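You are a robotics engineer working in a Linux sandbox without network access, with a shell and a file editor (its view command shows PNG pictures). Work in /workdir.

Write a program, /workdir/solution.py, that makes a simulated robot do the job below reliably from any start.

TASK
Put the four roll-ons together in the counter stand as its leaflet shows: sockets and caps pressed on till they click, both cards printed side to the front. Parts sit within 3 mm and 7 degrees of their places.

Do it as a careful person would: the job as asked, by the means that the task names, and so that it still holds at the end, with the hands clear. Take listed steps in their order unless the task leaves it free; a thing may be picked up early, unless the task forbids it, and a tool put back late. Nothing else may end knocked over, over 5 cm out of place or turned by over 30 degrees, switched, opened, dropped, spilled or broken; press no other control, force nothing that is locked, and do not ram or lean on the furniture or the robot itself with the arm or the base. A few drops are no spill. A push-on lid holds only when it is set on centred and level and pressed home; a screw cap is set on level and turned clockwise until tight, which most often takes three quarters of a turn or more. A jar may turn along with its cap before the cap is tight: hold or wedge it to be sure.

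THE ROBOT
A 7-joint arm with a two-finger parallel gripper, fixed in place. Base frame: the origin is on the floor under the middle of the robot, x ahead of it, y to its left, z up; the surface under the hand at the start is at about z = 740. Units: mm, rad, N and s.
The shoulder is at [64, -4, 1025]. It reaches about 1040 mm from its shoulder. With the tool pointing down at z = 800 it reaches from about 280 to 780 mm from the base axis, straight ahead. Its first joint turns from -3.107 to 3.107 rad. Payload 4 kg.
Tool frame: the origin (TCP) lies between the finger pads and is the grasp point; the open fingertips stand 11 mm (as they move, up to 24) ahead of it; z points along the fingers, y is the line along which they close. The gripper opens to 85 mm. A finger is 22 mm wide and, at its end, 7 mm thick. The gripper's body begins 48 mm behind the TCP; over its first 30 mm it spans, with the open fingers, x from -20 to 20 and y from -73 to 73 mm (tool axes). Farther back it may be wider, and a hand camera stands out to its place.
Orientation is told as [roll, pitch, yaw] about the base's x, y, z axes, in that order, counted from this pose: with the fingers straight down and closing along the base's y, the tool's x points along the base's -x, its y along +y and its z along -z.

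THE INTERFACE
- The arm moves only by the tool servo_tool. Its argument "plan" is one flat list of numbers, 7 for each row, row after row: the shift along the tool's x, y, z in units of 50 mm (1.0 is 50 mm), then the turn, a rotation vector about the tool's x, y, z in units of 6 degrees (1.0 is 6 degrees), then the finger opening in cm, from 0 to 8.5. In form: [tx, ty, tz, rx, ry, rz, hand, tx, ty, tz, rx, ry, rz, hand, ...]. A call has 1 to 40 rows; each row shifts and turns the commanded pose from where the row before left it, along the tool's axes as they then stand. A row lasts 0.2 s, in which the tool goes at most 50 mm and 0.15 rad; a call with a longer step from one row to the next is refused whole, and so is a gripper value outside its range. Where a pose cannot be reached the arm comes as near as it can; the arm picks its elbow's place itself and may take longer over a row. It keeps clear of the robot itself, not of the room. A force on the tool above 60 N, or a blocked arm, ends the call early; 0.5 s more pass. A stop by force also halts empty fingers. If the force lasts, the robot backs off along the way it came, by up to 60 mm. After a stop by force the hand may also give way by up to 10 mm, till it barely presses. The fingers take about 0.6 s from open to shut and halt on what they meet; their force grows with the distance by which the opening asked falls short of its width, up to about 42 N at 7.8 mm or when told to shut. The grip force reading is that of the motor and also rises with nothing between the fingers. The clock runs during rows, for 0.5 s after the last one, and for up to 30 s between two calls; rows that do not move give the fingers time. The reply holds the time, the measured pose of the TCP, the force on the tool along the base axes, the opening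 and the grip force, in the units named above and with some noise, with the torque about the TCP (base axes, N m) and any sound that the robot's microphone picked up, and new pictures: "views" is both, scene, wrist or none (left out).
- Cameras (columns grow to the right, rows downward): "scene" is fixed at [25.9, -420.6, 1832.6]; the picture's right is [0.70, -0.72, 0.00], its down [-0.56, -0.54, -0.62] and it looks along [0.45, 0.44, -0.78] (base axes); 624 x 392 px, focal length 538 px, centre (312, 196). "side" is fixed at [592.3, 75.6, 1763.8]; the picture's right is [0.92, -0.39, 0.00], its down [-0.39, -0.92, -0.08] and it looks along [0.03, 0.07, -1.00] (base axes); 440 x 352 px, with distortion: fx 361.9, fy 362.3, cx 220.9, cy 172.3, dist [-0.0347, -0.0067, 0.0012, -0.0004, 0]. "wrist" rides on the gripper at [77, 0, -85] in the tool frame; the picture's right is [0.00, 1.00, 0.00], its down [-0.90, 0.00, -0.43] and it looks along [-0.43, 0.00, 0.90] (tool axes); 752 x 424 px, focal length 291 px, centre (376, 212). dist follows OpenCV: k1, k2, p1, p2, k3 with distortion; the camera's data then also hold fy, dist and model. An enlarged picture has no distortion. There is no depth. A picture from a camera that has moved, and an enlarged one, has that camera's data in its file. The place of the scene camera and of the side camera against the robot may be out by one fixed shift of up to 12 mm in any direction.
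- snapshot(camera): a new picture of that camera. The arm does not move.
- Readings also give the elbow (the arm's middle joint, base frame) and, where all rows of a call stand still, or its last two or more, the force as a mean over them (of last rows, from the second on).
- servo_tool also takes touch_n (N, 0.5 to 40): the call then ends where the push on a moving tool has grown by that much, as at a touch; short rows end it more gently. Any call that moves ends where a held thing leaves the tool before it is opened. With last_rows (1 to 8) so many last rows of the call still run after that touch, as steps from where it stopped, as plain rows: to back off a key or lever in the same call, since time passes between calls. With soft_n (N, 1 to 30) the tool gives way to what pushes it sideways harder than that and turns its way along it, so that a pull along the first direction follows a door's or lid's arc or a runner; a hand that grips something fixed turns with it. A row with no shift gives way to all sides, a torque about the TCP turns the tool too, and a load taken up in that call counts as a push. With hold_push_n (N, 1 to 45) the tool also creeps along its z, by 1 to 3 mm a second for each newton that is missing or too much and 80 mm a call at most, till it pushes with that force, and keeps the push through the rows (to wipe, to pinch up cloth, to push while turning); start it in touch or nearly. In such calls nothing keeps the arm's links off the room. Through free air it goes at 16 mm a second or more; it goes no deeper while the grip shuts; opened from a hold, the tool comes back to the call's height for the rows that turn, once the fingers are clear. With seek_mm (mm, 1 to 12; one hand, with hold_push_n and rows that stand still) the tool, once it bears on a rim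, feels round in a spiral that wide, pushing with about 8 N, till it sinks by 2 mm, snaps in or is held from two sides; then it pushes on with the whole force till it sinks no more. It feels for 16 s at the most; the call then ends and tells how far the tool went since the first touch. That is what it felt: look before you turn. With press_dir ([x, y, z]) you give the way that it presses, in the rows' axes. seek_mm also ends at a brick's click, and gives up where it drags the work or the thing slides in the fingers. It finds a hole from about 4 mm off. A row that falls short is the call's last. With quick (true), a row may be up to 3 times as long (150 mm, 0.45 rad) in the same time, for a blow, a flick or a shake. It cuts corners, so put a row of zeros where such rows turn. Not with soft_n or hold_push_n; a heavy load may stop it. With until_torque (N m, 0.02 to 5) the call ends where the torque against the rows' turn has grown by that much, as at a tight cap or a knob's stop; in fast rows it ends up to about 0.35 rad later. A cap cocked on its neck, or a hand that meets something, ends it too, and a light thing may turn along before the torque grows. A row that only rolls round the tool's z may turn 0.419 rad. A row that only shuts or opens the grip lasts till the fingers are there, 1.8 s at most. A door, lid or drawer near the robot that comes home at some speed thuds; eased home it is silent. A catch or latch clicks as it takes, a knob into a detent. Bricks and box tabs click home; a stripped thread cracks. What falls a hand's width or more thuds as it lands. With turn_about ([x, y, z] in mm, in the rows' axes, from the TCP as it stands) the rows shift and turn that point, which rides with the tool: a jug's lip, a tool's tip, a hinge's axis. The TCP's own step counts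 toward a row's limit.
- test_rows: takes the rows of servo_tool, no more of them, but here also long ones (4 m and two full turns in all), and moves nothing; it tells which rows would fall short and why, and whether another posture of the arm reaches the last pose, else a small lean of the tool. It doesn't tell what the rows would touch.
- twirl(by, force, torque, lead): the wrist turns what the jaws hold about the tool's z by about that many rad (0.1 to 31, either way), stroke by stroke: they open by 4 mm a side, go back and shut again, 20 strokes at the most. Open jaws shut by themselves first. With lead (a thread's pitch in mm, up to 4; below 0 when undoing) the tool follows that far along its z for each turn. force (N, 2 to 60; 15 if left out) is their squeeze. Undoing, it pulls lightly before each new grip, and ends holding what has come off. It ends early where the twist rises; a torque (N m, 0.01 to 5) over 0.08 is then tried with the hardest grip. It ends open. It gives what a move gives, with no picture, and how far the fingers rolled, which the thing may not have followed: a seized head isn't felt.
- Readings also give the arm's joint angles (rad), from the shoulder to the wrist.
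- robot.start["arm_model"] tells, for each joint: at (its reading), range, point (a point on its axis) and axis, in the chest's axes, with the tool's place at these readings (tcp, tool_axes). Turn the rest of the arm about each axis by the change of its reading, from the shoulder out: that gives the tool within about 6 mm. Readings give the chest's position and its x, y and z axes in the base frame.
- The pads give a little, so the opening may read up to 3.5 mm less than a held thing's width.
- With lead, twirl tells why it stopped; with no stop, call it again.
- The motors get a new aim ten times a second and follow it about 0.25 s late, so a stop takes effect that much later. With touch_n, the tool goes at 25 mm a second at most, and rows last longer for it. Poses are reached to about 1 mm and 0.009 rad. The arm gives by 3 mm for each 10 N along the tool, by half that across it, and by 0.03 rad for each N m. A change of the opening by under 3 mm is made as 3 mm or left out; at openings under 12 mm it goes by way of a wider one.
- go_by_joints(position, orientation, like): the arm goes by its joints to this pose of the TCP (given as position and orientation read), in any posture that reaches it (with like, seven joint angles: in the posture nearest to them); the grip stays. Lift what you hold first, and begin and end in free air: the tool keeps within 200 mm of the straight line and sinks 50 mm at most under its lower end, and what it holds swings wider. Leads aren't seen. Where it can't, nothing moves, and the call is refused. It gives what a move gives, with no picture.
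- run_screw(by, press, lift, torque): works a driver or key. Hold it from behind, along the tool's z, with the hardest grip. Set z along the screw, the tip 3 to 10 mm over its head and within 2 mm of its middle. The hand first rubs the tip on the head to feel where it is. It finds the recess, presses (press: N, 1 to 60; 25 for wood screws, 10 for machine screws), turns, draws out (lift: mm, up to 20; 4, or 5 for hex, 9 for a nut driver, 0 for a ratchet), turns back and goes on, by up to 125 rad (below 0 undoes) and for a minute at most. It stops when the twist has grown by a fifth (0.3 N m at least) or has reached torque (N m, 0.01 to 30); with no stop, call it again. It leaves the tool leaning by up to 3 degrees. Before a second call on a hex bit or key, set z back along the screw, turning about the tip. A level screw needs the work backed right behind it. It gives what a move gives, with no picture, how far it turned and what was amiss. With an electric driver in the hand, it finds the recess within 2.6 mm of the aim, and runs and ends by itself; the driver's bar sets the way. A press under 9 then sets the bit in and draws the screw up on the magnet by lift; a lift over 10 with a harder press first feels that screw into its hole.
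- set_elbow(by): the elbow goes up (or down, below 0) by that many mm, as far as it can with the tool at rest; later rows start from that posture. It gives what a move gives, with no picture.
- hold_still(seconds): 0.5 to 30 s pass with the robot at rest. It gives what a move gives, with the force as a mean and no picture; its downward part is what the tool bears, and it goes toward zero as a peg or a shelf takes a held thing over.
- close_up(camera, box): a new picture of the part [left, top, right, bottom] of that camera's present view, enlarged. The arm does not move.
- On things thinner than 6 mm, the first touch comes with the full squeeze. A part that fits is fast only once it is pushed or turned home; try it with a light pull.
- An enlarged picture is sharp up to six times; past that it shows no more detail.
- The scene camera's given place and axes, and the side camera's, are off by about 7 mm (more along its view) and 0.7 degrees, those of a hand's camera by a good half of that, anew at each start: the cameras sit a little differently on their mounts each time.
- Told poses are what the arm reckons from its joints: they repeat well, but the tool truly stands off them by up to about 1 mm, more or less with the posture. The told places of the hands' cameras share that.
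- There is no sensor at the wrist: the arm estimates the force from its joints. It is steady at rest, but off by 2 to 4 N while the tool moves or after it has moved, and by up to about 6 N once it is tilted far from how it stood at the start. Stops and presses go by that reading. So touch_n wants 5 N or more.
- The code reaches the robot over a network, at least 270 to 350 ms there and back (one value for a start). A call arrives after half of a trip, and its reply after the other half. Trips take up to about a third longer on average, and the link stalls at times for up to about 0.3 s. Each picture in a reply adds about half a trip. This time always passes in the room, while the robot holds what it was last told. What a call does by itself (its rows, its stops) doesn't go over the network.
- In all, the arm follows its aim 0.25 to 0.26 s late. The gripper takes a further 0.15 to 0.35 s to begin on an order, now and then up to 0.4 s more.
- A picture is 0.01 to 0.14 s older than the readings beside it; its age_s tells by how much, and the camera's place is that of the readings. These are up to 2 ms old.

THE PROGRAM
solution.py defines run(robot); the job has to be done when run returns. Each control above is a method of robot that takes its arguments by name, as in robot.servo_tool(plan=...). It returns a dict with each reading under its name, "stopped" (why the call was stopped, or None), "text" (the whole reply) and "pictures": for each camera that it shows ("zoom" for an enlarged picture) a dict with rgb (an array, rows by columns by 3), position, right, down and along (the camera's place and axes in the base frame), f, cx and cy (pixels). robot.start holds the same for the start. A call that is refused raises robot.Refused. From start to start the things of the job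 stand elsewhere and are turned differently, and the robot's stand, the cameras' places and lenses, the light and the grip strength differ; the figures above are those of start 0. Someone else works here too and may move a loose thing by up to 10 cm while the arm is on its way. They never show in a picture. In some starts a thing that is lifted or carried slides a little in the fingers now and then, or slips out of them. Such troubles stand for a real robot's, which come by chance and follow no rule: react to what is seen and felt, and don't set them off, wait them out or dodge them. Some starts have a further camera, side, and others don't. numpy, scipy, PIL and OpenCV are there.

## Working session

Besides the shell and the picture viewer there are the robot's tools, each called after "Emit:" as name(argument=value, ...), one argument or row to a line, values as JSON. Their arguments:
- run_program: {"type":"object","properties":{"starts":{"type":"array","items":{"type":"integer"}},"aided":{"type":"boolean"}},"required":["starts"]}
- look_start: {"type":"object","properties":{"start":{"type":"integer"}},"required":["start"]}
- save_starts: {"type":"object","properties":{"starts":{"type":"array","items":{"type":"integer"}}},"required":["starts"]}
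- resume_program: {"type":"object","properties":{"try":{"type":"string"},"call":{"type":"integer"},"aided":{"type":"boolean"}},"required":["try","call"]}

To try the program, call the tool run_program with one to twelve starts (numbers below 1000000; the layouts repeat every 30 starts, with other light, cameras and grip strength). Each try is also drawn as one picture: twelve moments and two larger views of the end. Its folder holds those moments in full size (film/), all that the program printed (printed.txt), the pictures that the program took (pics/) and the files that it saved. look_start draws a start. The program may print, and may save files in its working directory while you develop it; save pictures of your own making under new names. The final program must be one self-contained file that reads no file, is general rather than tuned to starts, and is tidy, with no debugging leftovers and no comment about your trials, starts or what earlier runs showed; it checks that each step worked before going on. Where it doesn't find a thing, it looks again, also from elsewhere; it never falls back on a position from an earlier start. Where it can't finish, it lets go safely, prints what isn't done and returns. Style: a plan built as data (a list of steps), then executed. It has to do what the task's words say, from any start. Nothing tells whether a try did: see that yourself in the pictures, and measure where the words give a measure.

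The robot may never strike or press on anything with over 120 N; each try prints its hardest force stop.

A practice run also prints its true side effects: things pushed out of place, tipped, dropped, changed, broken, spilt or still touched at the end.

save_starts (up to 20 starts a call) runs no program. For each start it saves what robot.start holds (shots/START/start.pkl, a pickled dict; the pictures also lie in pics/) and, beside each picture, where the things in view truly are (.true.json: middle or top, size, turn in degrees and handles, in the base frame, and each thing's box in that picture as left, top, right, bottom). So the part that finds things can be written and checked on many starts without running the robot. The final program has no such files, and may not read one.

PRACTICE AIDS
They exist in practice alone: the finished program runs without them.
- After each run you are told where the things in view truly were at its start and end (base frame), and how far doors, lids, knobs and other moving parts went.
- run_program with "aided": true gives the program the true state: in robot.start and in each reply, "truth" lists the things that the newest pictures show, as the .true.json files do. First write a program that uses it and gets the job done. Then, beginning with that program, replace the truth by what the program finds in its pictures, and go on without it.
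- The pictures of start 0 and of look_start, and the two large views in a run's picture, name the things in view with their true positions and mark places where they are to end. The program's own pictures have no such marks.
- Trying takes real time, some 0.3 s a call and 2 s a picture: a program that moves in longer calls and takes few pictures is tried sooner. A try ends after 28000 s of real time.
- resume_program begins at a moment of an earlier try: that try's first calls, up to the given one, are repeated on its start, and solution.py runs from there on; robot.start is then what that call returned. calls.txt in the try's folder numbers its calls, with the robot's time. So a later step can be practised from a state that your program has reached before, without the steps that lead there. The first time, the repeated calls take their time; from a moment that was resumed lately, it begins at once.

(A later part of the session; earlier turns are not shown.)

View /workdir/v/a.png

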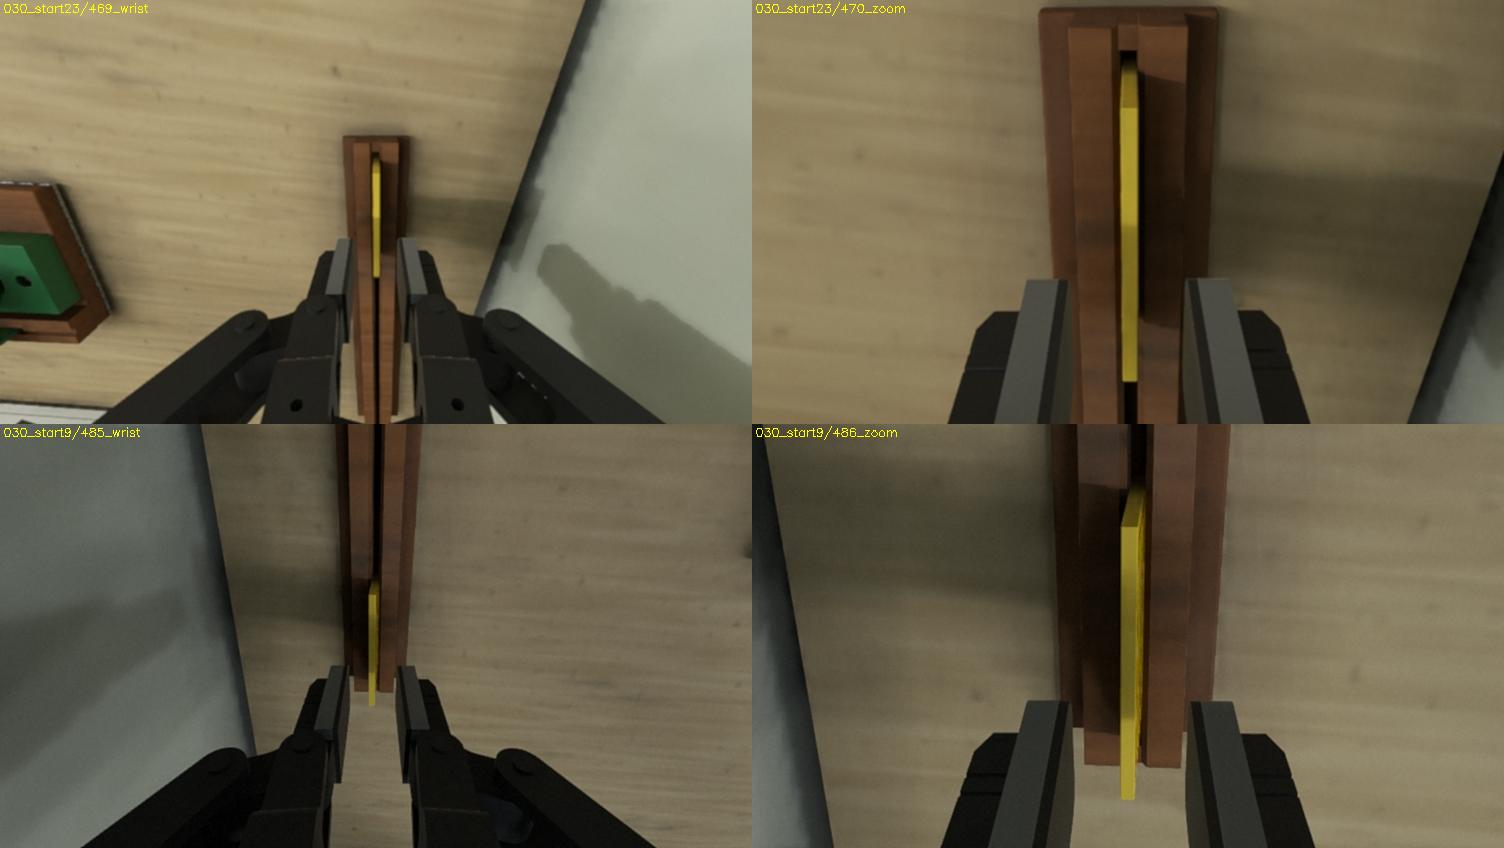

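```bash
cd /workdir; ls dev dev/src; wc -l dev/src/*; cat dev/mk.sh; cat dev/ed.py; cat dev/src/65_plan.py
```

```text
dev:
ba.py
c1.py
c2.py
cal0.pk
cal31.pk
cal32.pk
cal33.pk
cal34.pk
cal35.pk
cal36.pk
cal37.pk
cal38.pk
cal39.pk
core.py
dbg.py
digest.py
e1.py
e10.py
e11.py
e2.py
e3.py
e4.py
e5.py
e6.py
e7.py
e8.py
e9.py
ed.py
jl.py
joint.py
k005.npy
lint.py
m1.pk
m1.py
m2.py
mk.sh
prep.py
show.py
slip.py
src
src_017
t0.py
t1.py
t10.py
t11.py
t12.py
t13.py
t14.py
t15.py
t16.py
t17.py
t18.py
t19.py
t2.py
t20.py
t21.py
t22.py
t23.py
t24.py
t25.py
t26.py
t27.py
t28.py
t29.py
t3.py
t30.py
t31.py
t32.py
t33.py
t34.py
t35.py
t4.py
t5.py
t6.py
t7.py
t8.py
t9.py
tomo.py
util.py
x1.py
x2.py
x3.py
xl.py
xlib.py

dev/src:
10_geometry.py
20_shapes.py
30_vision.py
40_calibrate.py
50_detect.py
60_arm.py
65_plan.py
70_job.py
  200 dev/src/10_geometry.py
  189 dev/src/20_shapes.py
  211 dev/src/30_vision.py
   23 dev/src/40_calibrate.py
  325 dev/src/50_detect.py
  141 dev/src/60_arm.py
  123 dev/src/65_plan.py
  486 dev/src/70_job.py
 1698 total
#!/bin/bash
cd /workdir/dev; (for f in src/*.py "$@"; do cat $f; echo; echo; done) > ../solution.py
def sub(p,a,b,new):
    s=open(p).read(); i=s.index(a); j=s.index(b,i) if b else len(s); open(p,'w').write(s[:i]+new+s[j:])
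def rep(p,a,new):
    s=open(p).read(); assert s.count(a)==1,(a,s.count(a)); open(p,'w').write(s.replace(a,new))
G,S,V,C,D,A,P,J=('/workdir/dev/src/'+n+'.py' for n in '10_geometry 20_shapes 30_vision 40_calibrate 50_detect 60_arm 65_plan 70_job'.split())
# ---------------------------------------------------------------- the plan

# width: between the pads; pinch: height of the grip on the part; lowest: height of the fingertips.
Hold = namedtuple('Hold', 'width pinch lowest')

# holds: the best first; depth: how far it goes into its seat; slack: how far above home it may seem to rest;
# press: the forces tried in turn until it clicks; lean: its tilt to the front as it goes in.
Handling = namedtuple('Handling', 'holds depth slack press lean', defaults=((), 0.0))
HANDLING = {
    PLATE: Handling([Hold(16, 11, 3.5)], depth=12, slack=3),
    BOTTLE: Handling([Hold(37, 38, 22), Hold(30, 60, 53.5)], depth=16, slack=3),
    SOCKET: Handling([Hold(30.5, 14, 7)], depth=8, slack=3, press=(26, 33, 40)),
    BALL: Handling([Hold(25, 12.5, 6.5)], depth=14, slack=11),
    CAP: Handling([Hold(36.5, 24, 9)], depth=28, slack=3.5, press=(20, 28, 36)),
    HEADER: Handling([Hold(3, 113, 99)], depth=16, slack=13),
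    TICKET: Handling([Hold(3, 35, 30)], depth=10, slack=5.5, lean=0.17),
}

# The part goes to the place 'at' in the frame of the part named by 'on'.
Step = namedtuple('Step', 'name shape on at')


def make_plan():
    """The leaflet's steps in their order; each row is filled from its middle outward."""
    wells = (1, 2, 0, 3)
    plan = [Step('plate', PLATE, 'stand', (0, 0, STAND.deck))]
    plan += [Step(f'bottle {n + 1}', BOTTLE, 'plate', (PLATE.wells[n], 0, 0)) for n in wells]
    plan += [Step(f'socket {n + 1}', SOCKET, f'bottle {n + 1}', (0, 0, 56)) for n in wells]
    plan += [Step(f'ball {n + 1}', BALL, f'socket {n + 1}', (0, 0, 6.5)) for n in wells]
    plan += [Step(f'cap {n + 1}', CAP, f'ball {n + 1}', (0, 0, -10.5)) for n in wells]
    plan += [Step('header card', HEADER, 'stand', (0, 45, STAND.deck))]
    plan += [Step('ticket', TICKET, 'stand', (0, -46, STAND.deck))]
    return plan


# ---------------------------------------------------------------- grips and routes

class Grip(namedtuple('Grip', 'cost pose width opening rise tip')):
    """A way to hold a part.

    pose: the tool in the part's frame; opening: of the fingers as they come; rise: how far
    they back off to be clear of it; tip: by how much a card is tipped about its foot as they shut.
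    """

    def on(self, thing):
        return thing.pose @ frame(turn=self.tip * X) @ self.pose


def pinching(width, height, spin, pitch, aside, inside):
    """The tool with its fingertips that far past a point on the part's axis."""
    return tool_frame(height * Z, spin) @ frame(turn=pitch * Y) @ frame((aside, 0, inside - fingertip(width)))


def turns(shape):
    """The turns about its own z that leave a part looking the same."""
    return np.radians(np.arange(0, 360, 15) if shape.turned else (0, 180) if shape is PLATE else (0,))


@lru_cache(None)
def mounting_grips(shape):
    """The grips that leave a part's foot free for its seat. The plate is taken by the web between two wells."""
    spins = (0, np.pi) if shape.flat else turns(shape) + np.pi / 2 * (shape is PLATE)
    pitches = degrees(60, 15)[4:] if shape.flat else degrees(75, 5) if shape.turned else degrees(15, 15)
    grips = []
    for (rank, hold), spin, pitch in itertools.product(enumerate(HANDLING[shape].holds), spins, pitches):
        aside = 7 * np.sin(pitch)
        inside = (hold.pinch - hold.lowest - (11 - abs(aside)) * abs(np.sin(pitch))) / np.cos(pitch)
        pose = pinching(hold.width, hold.pinch, spin, pitch, aside + 25 * (shape is HEADER and pitch == 0), inside)
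        if inside > 2 and Thing(shape, np.eye(4)).distance(apply(pose, HAND_BODY)).min() > 5:
            for tip in degrees(21 * shape.flat, 3):
                opening = hold.width + (28 if shape is PLATE else 11 if tip else 16) + 2 * shape.height * abs(np.sin(tip))
                cost = min((pitch / 0.26) ** 2, abs(pitch) / 0.13) + (tip / 0.1) ** 2 + 6 * rank
                grips.append(Grip(cost, pose, hold.width, round(opening), max(shape.height - hold.lowest + 12, 32), tip))
    return [grip for grip in grips if grip.opening < 80]


def turning_grips(thing):
    """The grips across a round part that lies or stands on its head."""
    width, height = HANDLING[thing.shape].holds[0].width, thing.shape.height
    for spin, pitch in itertools.product(turns(thing.shape), degrees(180, 7.5)):
        _, slope, down = (thing.pose @ pinching(width, 0, spin, pitch, 0, 0))[2, :3]
        if down < -0.45 and abs(slope) < 0.6:
            for share, inside in itertools.product((0.4, 0.55, 0.7), (3, 7)):
                yield Grip(40 * slope ** 2 + 10 * abs(share - 0.55) + (7 - inside) / 2,
                           pinching(width, share * height, spin, pitch, 0, inside), width, round(width + 16), 50, 0)


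def way_in(shape):
    """A part's poses in its seat's frame from just above it to home, each with the force that counts as a touch.

    The header card has hardly any play: one corner goes in first, slides to the slot's end, and the other follows.
    """
    depth = HANDLING[shape].depth
    if shape is not HEADER:
        return [(frame((depth + 5) * Z), 15), (frame(-4 * Z), 6)]
    corner = [(7, depth + 6, 0.09, 15), (7, 6, 0.09, 6), (-3, 6, 0.09, 15), (-3, 6, 0, 15), (0, -4, 0, 6)]
    return [(frame((x - shape.half, 0, z), -skew * Y) @ frame(shape.half * X), force) for x, z, skew, force in corner]


def above(tool, by):
    """The tool moved as nearly upward as the faces of its pads allow."""
    return shifted(tool, by * unit(Z - tool[2, 1] * tool[:3, 1]))


def routes(start, goal):
    """Ways from start to goal as (effort, poses): higher or lower, and more or less round about at either end."""
    asides = [(far / 90, far * way) for far in (80, 170) for way in direction(degrees(180, 45)[1:])]
    detours = [(0, 0 * X, 0 * X)] + [(e, a * first, a * last) for e, a in asides for first, last in ((1, 0), (0, 1), (1, 1))]
    for rise, (effort, first, last) in itertools.product((0, 25, 50, 90, 140, 200), detours):
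        z = max(start[2, 3], goal[2, 3]) + rise
        a, b = (above(pose, z - pose[2, 3]) for pose in (start, goal))
        yield rise / 50 + effort, [pose for pose in (a, shifted(a, first), shifted(b, last), b) if reachable(pose)] + [goal]


def vantages(target):
    """Poses of the tool from which its camera looks at a point, as (the camera's place, pose)."""
    out = direction(bearing(target))
    for height, back, aside in itertools.product((230, 330), (0, 120, -90, 230), (-150, 150, 0, -75, 75)):
        eye = target - back * out + aside * np.cross(Z, out) + height * Z
        tools = [tool_frame((0, 0, 0), bearing(target) - np.pi, (lean + np.arctan2(back, height)) * out)
                 for lean in (0.36, 0.2, 0.05)]
        poses = [shifted(tool, eye - apply(tool, CAMERA_IN_TOOL[:3, 3])) for tool in tools]
        yield from [(eye, pose) for pose in poses if reachable(pose)][:1]
```

```bash
cd /workdir; cat dev/src/70_job.py
```

```text
# ---------------------------------------------------------------- doing the job

HOME = tool_frame((550, 40, 1060), -np.pi, (0.36, 0))
ATTEMPTS = 6
UPRIGHT = 2.2  # how far a card's top may be off its place
PRESSING = 22  # the opening at which both fingertips bear on a socket's rim


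class Trouble(Exception):
    """Something did not go as planned."""


class Job:
    def __init__(self, robot):
        self.arm, self.bench = Arm(robot), Bench()
        self.held = self.grip = self.in_hand = None
        self.astray = {}

    # -------- getting about

    def travel(self, goal):
        """Takes the hand, with what it holds, to the goal by the safest short route."""
        arm, points = self.arm, hand_points(round(self.grip.width if self.held else self.arm.opening))
        if self.held:
            points = np.vstack([points, apply(self.in_hand, self.held.shape.surface)])
        best = (np.inf,)
        for effort, route in sorted(routes(arm.aim, goal), key=lambda r: r[0]):
            if effort < best[0]:
                poses = between(arm.aim, route, 30, arm.roll)
                cost = effort + self.bench.risk(poses, points).sum() + 50 * sum(not reachable(p, 0.5) for p in poses)
                best = (cost, route) if cost < best[0] else best
        note('travel', round(best[0], 1), len(best[1]), goal[:3, 3], np.degrees(attitude(goal)[3:]))
        if not arm.move(*best[1], step=22 if self.held else 45, **({'touch_n': 15} if best[0] > 40 else {})):
            raise Trouble(f'the hand did not get where it was sent ({arm.stopped})')
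        arm.raise_elbow()

    def go_home(self):
        arm = self.arm
        arm.raise_elbow()
        arm.move(raised(arm.aim, max(0, 1000 - arm.aim[2, 3])), HOME)
        arm.open_to(85)
        arm.raise_elbow()
        arm.unwind()

    # -------- looking

    def look(self):
        view = self.arm.view()
        self.bench.carve(view)
        return view

    def look_round(self, target, radius):
        """Enlarged pictures of a spot from up to three sides."""
        bench, views = self.bench, []
        spots = [(unit(eye - target), bench.openness(target, eye), pose) for eye, pose in vantages(target)
                 if bench.risk([pose], hand_points(85))[0] < 3]
        if not spots:
            raise Trouble('no room to look at a part')
        self.arm.open_to(85)
        for _ in range(min(3, len(spots))):
            taken = [unit(view.pose[:3, 3] - target) for view in views]
            self.travel(max(spots, key=lambda s: s[1] * min([0.6] + [length(s[0] - way) for way in taken]))[2])
            views.append(self.arm.view(target, radius))
        return views

    def survey(self, attempt):
        """Pictures of the whole table; each attempt takes them from other places."""
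        arm, bench = self.arm, self.bench
        self.go_home()
        views = [arm.view()]
        arm.camera.table_colour = table_colour(views[0].rgb) if not bench.built else arm.camera.table_colour
        bench.carve(views[0])
        shift = 45 * np.sin(2.0 * attempt)
        for x, z, lean, way in ((490, 1050, 0.15, 1), (660, 1050, 0.44, -1), (760, 1010, 0.65, 1)):
            right, left = max(100 - bench.edges[2], -300), bench.edges[0] - 100 - abs(shift) / 2
            for y in (np.linspace(right, left, 4) + shift * np.array([1, 1, 1, 0]))[::way]:
                poses = [tool_frame((x - back, y, z - 15 * (attempt % 3)), -np.pi, (lean, 0)) for back in range(0, 200, 25)]
                for pose in [pose for pose in poses if reachable(pose)][:1]:
                    if not arm.move(pose) and arm.stopped:
                        raise Trouble(f'the hand was stopped as it looked round ({arm.stopped})')
                    arm.raise_elbow()
                    views.append(self.look())
        return views

    def prepare(self, attempt):
        """Finds the stand, calibrates the camera on it and finds the parts."""
        arm, bench = self.arm, self.bench
        bench.built.clear()
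        views = self.survey(attempt)
        places = candidates(STAND, views, bench.level)
        if not places or places[0][0] < 0.7:
            raise Trouble('no stand in sight')
        stand = bench.built['stand'] = Thing(STAND, places[0][1])
        close = []
        for offset, spin, lean in (((0, 0, 160), -0.5, 0), ((-20, 0, 160), -1, 0.4), ((0, 0, 160), -1.5, 0)):
            self.travel(tool_frame(stand.pose[:3, 3] + offset, spin * np.pi, (lean, 0)))
            close += [arm.view(), arm.view(stand.middle, 110)]
        found = calibrate(arm.camera, stand.pose, close[::2] + close[1::2] + views)
        if found.share < 0.75:
            raise Trouble('the stand does not look as expected')
        stand.pose, bench.level = found.pose, found.pose[2, 3]
        bench.take_stock(list(HANDLING), views + close[::2])

    def inspect_card(self, card):
        """Measures a card in its rack and tells its printed side."""
        views, blockers = self.look_round(card.middle, card.size + 25), self.bench.blockers(card)
        found = fit(Racked(card.shape), card.pose, views, (6, 6, 3, 0.05, 0, 0.05), (8, 5, 3, 1.5, 0.8), blockers)
        note('card', round(found.share, 2), found.seen, (inverse(card.pose) @ found.pose)[:3, 3], found.pose[:3, 3], np.degrees(turn_of(found.pose)))
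        side = print_side(Thing(card.shape, found.pose), views, blockers)
        if found.share < 0.55 or side == 0:
            raise self.lost(card, 'is not where it was')
        card.pose = found.pose @ frame(turn=np.pi * Z * (side < 0))
        self.look()

    def check_stand(self):
        """Follows the stand, and all that is built on it, to where the hand's camera sees it."""
        bench, stand = self.bench, self.bench.built['stand']
        blockers = bench.blockers(stand) + Thing(self.held.shape, self.arm.pose @ self.in_hand).solids
        found = fit(STAND, stand.pose, [self.arm.view()], (2, 2, 0, 0, 0, 0.01), (4, 2, 1, 0.6), blockers)
        note('stand', round(found.share, 2), found.seen, (inverse(stand.pose) @ found.pose)[:2, 3])
        if found.share < 0.35:
            raise Trouble('the stand is not where it was')
        bench.move_stand(found.pose)

    # -------- taking a part

    def choose(self, things, grips, placings):
        """The part, the grip on it and the part's goal that leave the hand most room.

        placings(grip) lists the poses in which the tool could let go, with their costs.
        """
        known, best = {}, (1000,)
        for grip, thing in itertools.product(sorted(grips, key=lambda g: g.cost), things):
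            poses = [grip.on(thing), above(grip.on(thing), grip.rise)] if grip.cost < best[0] else []
            if poses and all(map(reachable, poses)):
                cost = grip.cost + self.bench.risk(poses, hand_points(grip.opening), [thing, *self.bench.stacked(thing.pose)]).max()
                kind = tuple(np.round(grip.pose[2] if thing.shape.turned else grip.pose, 3).flat)
                if cost < best[0] and kind not in known:
                    known[kind] = placings(grip)
                for risk, goal in known[kind] if cost < best[0] else []:
                    total = cost + risk + 0.3 * abs(attitude(goal)[3] - attitude(poses[0])[3])
                    if total < best[0]:
                        best = (total, thing, grip, goal @ inverse(grip.pose))
        if len(best) == 1:
            raise Trouble('no such part can be reached')
        note('choose', round(best[0], 1), best[1].pose[:3, 3], np.degrees(attitude(best[2].on(best[1]))[3:]), best[2].width, round(np.degrees(best[2].tip)))
        return best[1:]

    def holding(self):
        return self.held is not None and abs(self.arm.width - self.grip.width) < min(4, self.grip.width / 2)

    def check_grip(self):
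        """Measures how the held part sits in the fingers."""
        arm, shape = self.arm, self.held.shape
        if not self.holding():
            raise Trouble(f'the {shape.name} is not in the fingers')
        view = arm.view(Thing(shape, arm.pose @ self.in_hand).middle, self.held.size + 10)
        found = fit(shape, view.tool @ inverse(self.grip.pose), [view], (3, 1, 3, 0.01, 0.06, 0.01),
                    (8, 5, 3, 1.5, 0.8, 0.5), about=view.tool @ frame(15 * Z))
        note('grip', round(found.share, 2), found.seen, (inverse(view.tool) @ found.pose @ self.grip.pose)[:3, 3], np.degrees(turn_of(inverse(view.tool) @ found.pose @ self.grip.pose)))
        if found.share > 0.45:
            self.in_hand = inverse(view.tool) @ found.pose

    def lost(self, thing, why):
        """Gives up what is known of a part's place; returns the trouble to raise."""
        self.astray[thing.shape] = thing.middle
        self.bench.loose = [t for t in self.bench.loose if t is not thing]
        return Trouble(f'the {thing.shape.name} {why}')

    def locate(self, thing, views):
        """Measures a loose part where it is thought to be."""
        shape = thing.shape
        spread = (0.5 if shape.flat else 6, 6, 4 * (shape is BALL), 0.05 * shape.flat, 0,
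                  0.05 * (not shape.turned or not thing.upright))
        blockers = self.bench.blockers(thing, *self.bench.stacked(thing.pose))
        starts = [thing.pose @ frame(x * X) for x in ((0, -54, 54) if shape is PLATE else (0,))]
        found = best_of(fit(Racked(shape) if shape.flat else shape, start, views, spread, blockers=blockers,
                            about=frame(start[:3, 3], heading(start) * Z)) for start in starts)
        note('found', round(found.share, 2), found.seen, (inverse(thing.pose) @ found.pose)[:3, 3])
        return found

    def take(self, thing, grip):
        """Looks at the part from just above, or else from round about; then grips it and lifts it."""
        arm, bench, shape = self.arm, self.bench, thing.shape
        arm.open_to(grip.opening)
        self.travel(above(grip.on(thing), grip.rise))
        found = self.locate(thing, [self.look(), arm.view(thing.middle, thing.size + 10)])
        if found.seen < 60 or found.share < 0.5:
            found = self.locate(thing, self.look_round(thing.middle, thing.size + 25))
            arm.open_to(grip.opening)
            self.travel(above(grip.on(thing), grip.rise))
        if found.share < 0.5 or length((found.pose - thing.pose)[:3, 3]) > 15:
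            raise self.lost(thing, 'is not where it was')
        thing.pose = found.pose
        goal = grip.on(thing)
        arm.move(above(goal, grip.rise - 7), goal, step=5, touch_n=8)
        if length((arm.pose - goal)[:3, 3]) > 2.5:
            arm.move(above(goal, grip.rise))
            raise self.lost(thing, 'has something in the way of the fingers')
        for opening in range(grip.opening - 12, 8, -8) if grip.tip else ():
            arm.open_to(opening)
        arm.open_to(0)
        bench.loose.remove(thing)
        self.held, self.grip = thing, grip._replace(pose=grip.pose @ inverse(goal) @ arm.pose)
        self.in_hand = inverse(self.grip.pose)
        if not arm.move(above(goal, grip.rise), step=10):
            raise Trouble(f'the {shape.name} did not come up ({arm.stopped})')
        self.check_grip()

    def tool_for(self, pose):
        """Where the tool is when the held part has this pose."""
        return pose @ inverse(self.in_hand)

    def release(self, way):
        arm = self.arm
        arm.open_to(self.grip.width + (20 if self.held.shape is PLATE else 10))
        self.held = None
        arm.move(shifted(arm.aim, self.grip.rise * way), step=10)

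    # -------- setting a part in

    def seat_of(self, step, turn=0):
        return self.bench.built[step.on].pose @ frame(step.at, turn * Z)

    def entry(self, step, turn, gap):
        """The part's pose on its way in, gap mm from home."""
        how = HANDLING[step.shape]
        return self.seat_of(step, turn) @ frame(how.depth * Z / 2, how.lean * X) @ frame((gap - how.depth / 2) * Z)

    def gap(self, step):
        return (inverse(self.entry(step, 0, 0)) @ self.arm.pose @ self.in_hand)[2, 3]

    def seatings(self, step, leaving, grip):
        """The tool's poses at which a part so held can be set in, with their risks once the leaving parts are gone."""
        poses = [self.entry(step, turn, 0) @ grip.pose for turn in turns(step.shape)
                 if all(reachable(self.entry(step, turn, gap) @ grip.pose) for gap in (0, HANDLING[step.shape].depth + 20))]
        under = self.bench.stacked(self.seat_of(step)) + leaving
        return list(zip(self.bench.risk(poses, hand_points(round(grip.width + 10)), under), poses)) if poses else []

    def insert(self, step, turn):
        """Lowers the held part into its seat, trying a little aside where it meets an edge."""
        arm, how = self.arm, HANDLING[step.shape]
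        self.travel(self.tool_for(self.entry(step, turn, how.depth + 20)))
        self.check_stand()
        for aside in [0 * X, 0 * X, *1.5 * direction(np.radians([0, 180, 90, 270, 45, 225, 135, 315]))]:
            self.check_grip()
            (start, _), *way = [(self.tool_for(self.entry(step, turn, 0) @ frame(aside) @ pose), force) for pose, force in way_in(step.shape)]
            arm.move(start, step=10)
            for pose, force in way:
                if not arm.move(pose, step=3, touch_n=force) and arm.stopped:
                    break
            note('gap', round(self.gap(step), 1), (inverse(self.entry(step, turn, 0)) @ arm.pose @ self.in_hand)[:2, 3])
            if self.gap(step) < how.slack and self.holding():
                return
            arm.move(start, step=10)
        raise Trouble(f'the {step.shape.name} does not go in')

    def press(self, step):
        """Presses a seated part home with the fingertips. If it does not click, it counts as loose again."""
        arm, bench, thing = self.arm, self.bench, self.bench.built[step.name]
        top = apply(thing.pose, (thing.shape.height + fingertip(PRESSING)) * Z)
        poses = [pose for pose in (tool_frame(top, spin) for spin in turns(thing.shape)) if reachable(pose)]
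        if poses:
            costs = bench.risk(poses, hand_points(PRESSING), bench.stacked(thing.pose))
            pose = poses[np.argmin(costs + [abs(attitude(p)[3] - attitude(arm.aim)[3]) for p in poses])]
            arm.open_to(PRESSING)
            self.travel(raised(pose, 10))
            arm.move(raised(pose, -4), step=3, touch_n=6)
            note('top', (arm.pose - pose)[:3, 3])
            arm.press(HANDLING[thing.shape].press)
        if not arm.clicked():
            bench.loose.append(bench.built.pop(step.name))
            raise Trouble(f'the {thing.shape.name} does not click')

    def looks(self, thing):
        """Pictures of a part: first from where the hand is, if that is near, then from round about."""
        if length(self.arm.pose[:3, 3] - thing.middle) < 150:
            yield [self.arm.view(thing.middle, thing.size + 10)]
        with suppress(Trouble):
            yield self.look_round(thing.middle, thing.size + 15)

    def check_seated(self, step, turn=0):
        """Measures the part in its seat and enters it as built. A ball is measured by its socket."""
        bench, shape, seat = self.bench, step.shape, self.seat_of(step, turn)
        thing = bench.built[step.name] = Thing(shape, seat)
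        model, place = (SOCKET, bench.built[step.on].pose) if shape is BALL else (shape, seat)
        blockers = [s for t in bench.things(thing) if t.distance(thing.middle) > 4 for s in t.solids]
        for views in self.looks(thing):
            found = fit(model, place, views, (1.5, 1.5, 1.5, 0, 0, 0.01 * (not shape.turned)),
                        (3, 1.5, 0.8, 0.5 if len(views) == 1 else 1), blockers)
            off = (inverse(place) @ found.pose)[:3, 3]
            note('seated', round(found.share, 2), found.seen, off, np.degrees(turn_of(inverse(place) @ found.pose)))
            if length(off) < 3.5 and (holds_ball(found.pose, views) if shape is BALL else found.share > 0.5):
                thing.pose = seat @ frame(off * [1, 1, 0])
                return
            if self.arm.clicked():
                return
        del bench.built[step.name]
        raise self.lost(thing, 'is not in its seat')

    def check_card(self, step):
        """Measures a card in its slot and enters it as built; returns how far its top leans to the back.

        Seen edge on from near by it only shows its lean. One that rests on a corner counts as loose again.
        """
        bench, shape, seat = self.bench, step.shape, self.seat_of(step)
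        card = bench.built[step.name] = Thing(shape, seat)
        for views in self.looks(card):
            whole, cocked = len(views) > 1, HANDLING[shape].depth / (2 * shape.half)
            starts = [seat @ frame(turn=lean / shape.height * X) @ frame(abs(skew) * shape.half * Z, skew * Y)
                      for lean in (0, 5, -5) for skew in ((0, cocked, -cocked) if whole else (0,))]
            spread, reaches = (1.5 + 4 * whole, 0.5, 1.5, 0.1, 0.03 * whole, 0.01), (8, 5) * whole + (3, 1.5, 0.8, 0.6)
            found = max((fit(shape, start, views, spread, reaches, bench.blockers(card)) for start in starts), key=merit)
            off = inverse(seat) @ found.pose
            top = apply(off, shape.height * Z)[1]
            note('slotted', round(found.share, 2), found.seen, off[:3, 3], np.degrees(turn_of(off)), 'top', round(top, 1))
            if found.share > 0.5 and (whole or abs(top) > UPRIGHT):
                card.pose = found.pose
                if whole and off[2, 3] > 2 and abs(off[2, 0]) > cocked / 3:
                    bench.loose.append(bench.built.pop(step.name))
                    raise Trouble(f'the {shape.name} rests on a corner')
                return top
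        del bench.built[step.name]
        raise self.lost(card, 'is not in its slot')

    def fence(self, step, y, z, opening):
        """The tool's pose with the fingertips on both sides of a card, y and z from its top's place."""
        lean = frame(turn=1.35 * HANDLING[step.shape].lean * X) @ frame(turn=self.grip.pose[:3, :3])
        return self.seat_of(step) @ frame((0, y, step.shape.height + z)) @ lean @ frame(-fingertip(opening) * Z)

    def stand_up(self, step):
        """Guides a card upright between loose fingers, so that it stands free in its slot."""
        arm, shape = self.arm, step.shape
        middle, top = 0.0, -HANDLING[shape].lean
        for _ in range(10):
            if not self.held:
                top = self.check_card(step)
                if abs(top) < UPRIGHT:
                    return
                middle -= 0.4 * np.sign(top)
                arm.open_to(16)
                self.travel(self.fence(step, top, 20, 16))
                arm.move(self.fence(step, top, 8, 16), self.fence(step, top, -4, 16), step=4, touch_n=6)
            arm.open_to(6)
            self.held = None
            y = middle - 1.4 * np.sign(top)
            arm.move(self.fence(step, y, -4, 6), step=1, rest=5)
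            arm.move(self.fence(step, y, 3, 6), step=1, rest=0)
            arm.move(self.fence(step, y, 20, 6), step=10, rest=4)
        raise Trouble(f'the {shape.name} leans in its slot')

    def fetch(self, step):
        """Takes a part for the step, first of all one that lies on the stand; returns its turn in the seat."""
        bench, shape = self.bench, step.shape
        things = [t for t in bench.loose if t.shape is shape]
        for card in things if shape.flat else ():
            self.inspect_card(card)
        in_the_way = [t for t in things if bench.on_stand(t)]
        things = in_the_way or [t for t in things if t.upright] or things
        for _ in range(4):
            if things and not any(t.upright for t in things):
                things = self.turn_over(things[0])
        things = [t for t in things if t.upright]
        thing, grip, goal = self.choose(things, mounting_grips(shape), partial(self.seatings, step, in_the_way))
        self.take(thing, grip)
        return heading(inverse(self.entry(step, 0, 0)) @ goal)

    def mount(self, step, attempt):
        """Does one step of the plan."""
        if attempt:
            self.recover(step, attempt)
        else:
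            self.arm.heard.clear()
        if step.name not in self.bench.built:
            turn = 0 if self.held else self.fetch(step)
            self.insert(step, turn)
            if not step.shape.flat:
                self.release(Z)
                self.check_seated(step, turn)
        if HANDLING[step.shape].press and not self.arm.clicked():
            self.press(step)
        if step.shape.flat:
            self.stand_up(step)

    # -------- getting over troubles

    def set_down(self, pose):
        """Lowers the held part until it stands on what is under it, and lets go."""
        self.travel(self.tool_for(raised(pose, 30)))
        self.check_grip()
        self.arm.move(self.tool_for(raised(pose, 8)), self.tool_for(raised(pose, -6)), step=4, touch_n=6)
        self.release(Z)

    def restings(self, thing, spots, grip):
        """The tool's poses at which a part so held can be put down: upright, or else lying handily."""
        shape, poses, costs = thing.shape, [], []
        tilts = [(a, (a / 0.17) ** 2) for a in degrees(20, 10)] + [(a, 40) for a in np.radians([-90, -80, 80, 90])]
        for spot, spin, (tilt, cost) in itertools.product(spots, degrees(180, 30)[1:], tilts):
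            pose = frame(turn=spin * Z) @ frame(turn=tilt * grip.pose[:3, 1])
            foot = apply(pose, shape.height / 2 * Z) * [1, 1, 0] + apply(pose, shape.surface)[:, 2].min() * Z
            tool = shifted(pose, spot - foot) @ grip.pose
            if tool[2, 2] < -0.45 and reachable(tool) and reachable(raised(tool, grip.rise)):
                poses.append(tool)
                costs.append(cost + 10 * abs(pose[:3, 2] @ direction(bearing(spot))))
        return list(zip(costs + self.bench.risk(poses, hand_points(grip.opening), [thing]), poses)) if poses else []

    def look_for(self, shape, point):
        """The part of this shape near a point, as a list that is empty if there is none."""
        return self.bench.examine(shape, point, self.look_round(point, 65 if shape.turned else 150))

    def turn_over(self, thing):
        """Stands a fallen part up, or at least lays it so that it can be, and looks for it there."""
        _, grip, goal = self.choose([thing], turning_grips(thing), partial(self.restings, thing, self.bench.free_spots(thing)))
        self.take(thing, grip)
        thing.pose, self.astray[thing.shape] = goal, goal[:3, 3]
        self.set_down(goal)
        return self.look_for(thing.shape, thing.middle)

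    def free_hand(self):
        """Gets the hand clear, and puts back what it holds unless that is a card."""
        arm = self.arm
        if self.held:
            arm.open_to(0)
            if not self.holding():
                self.astray[self.held.shape], self.held = arm.pose[:3, 3], None
        arm.move(above(arm.aim, 45), step=10)
        if self.held and not self.held.shape.flat:
            self.astray[self.held.shape] = self.held.middle
            self.set_down(self.held.pose)
        self.travel(HOME)

    def find_stray(self, step, views):
        """Looks for a part that got away: in its seat, wherever its paint shows, and at the other free seats."""
        bench, shape = self.bench, step.shape
        near = self.astray.get(shape, bench.middle)
        free = [s for s in make_plan() if s.shape is shape and s.name not in bench.built]
        seats = [partial(self.check_card if shape.flat else self.check_seated, s) for s in free]
        points = [] if shape.flat else bench.strays(shape, views, near) + [Thing(shape, self.seat_of(s)).middle for s in free]
        spots = [partial(self.look_for, shape, point) for point in points]
        first = int(length((near - self.seat_of(step)[:3, 3])[:2]) < 60)
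        for look in seats[:first] + spots[:-len(free)] + seats[first:] + spots[-len(free):]:
            if bench.lacks(shape):
                with suppress(Trouble):
                    look()

    def recover(self, step, attempt):
        """Finds out anew where everything is."""
        self.free_hand()
        views = [self.arm.view()] if self.held else self.survey(attempt)
        self.bench.follow_stand(views)
        if not self.held:
            self.bench.take_stock([HEADER, TICKET], views)
            if self.bench.lacks(step.shape):
                self.find_stray(step, views)

    def withdraw(self, attempt):
        """Puts down whatever is still held, at last on what is right under it, and takes the hand away."""
        if self.held and attempt > 1:
            self.arm.move(raised(self.arm.aim, self.bench.level - self.arm.aim[2, 3]), step=5, touch_n=6)
            self.release(Z)
        self.free_hand()
        if self.held:
            self.set_down(frame(self.bench.free_spots()[0], heading(self.held.pose) * Z))
            self.travel(HOME)


def persist(robot, name, action):
    """Runs action(attempt) until it gets through; tells whether it did."""
    for attempt in range(ATTEMPTS):
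        note('====', name, attempt)
        try:
            action(attempt)
            return True
        except (Trouble, robot.Refused) as trouble:
            note('TROUBLE', trouble)
            print(f'{name}: {trouble}')
    return False


def run(robot):
    job, plan = Job(robot), make_plan()
    if persist(robot, 'looking round', job.prepare):
        while plan and persist(robot, plan[0].name, partial(job.mount, plan[0])):
            plan.pop(0)
    persist(robot, 'withdrawing', job.withdraw)
    print('Not done: ' + ', '.join(step.name for step in plan) if plan else 'All steps are done.')
```

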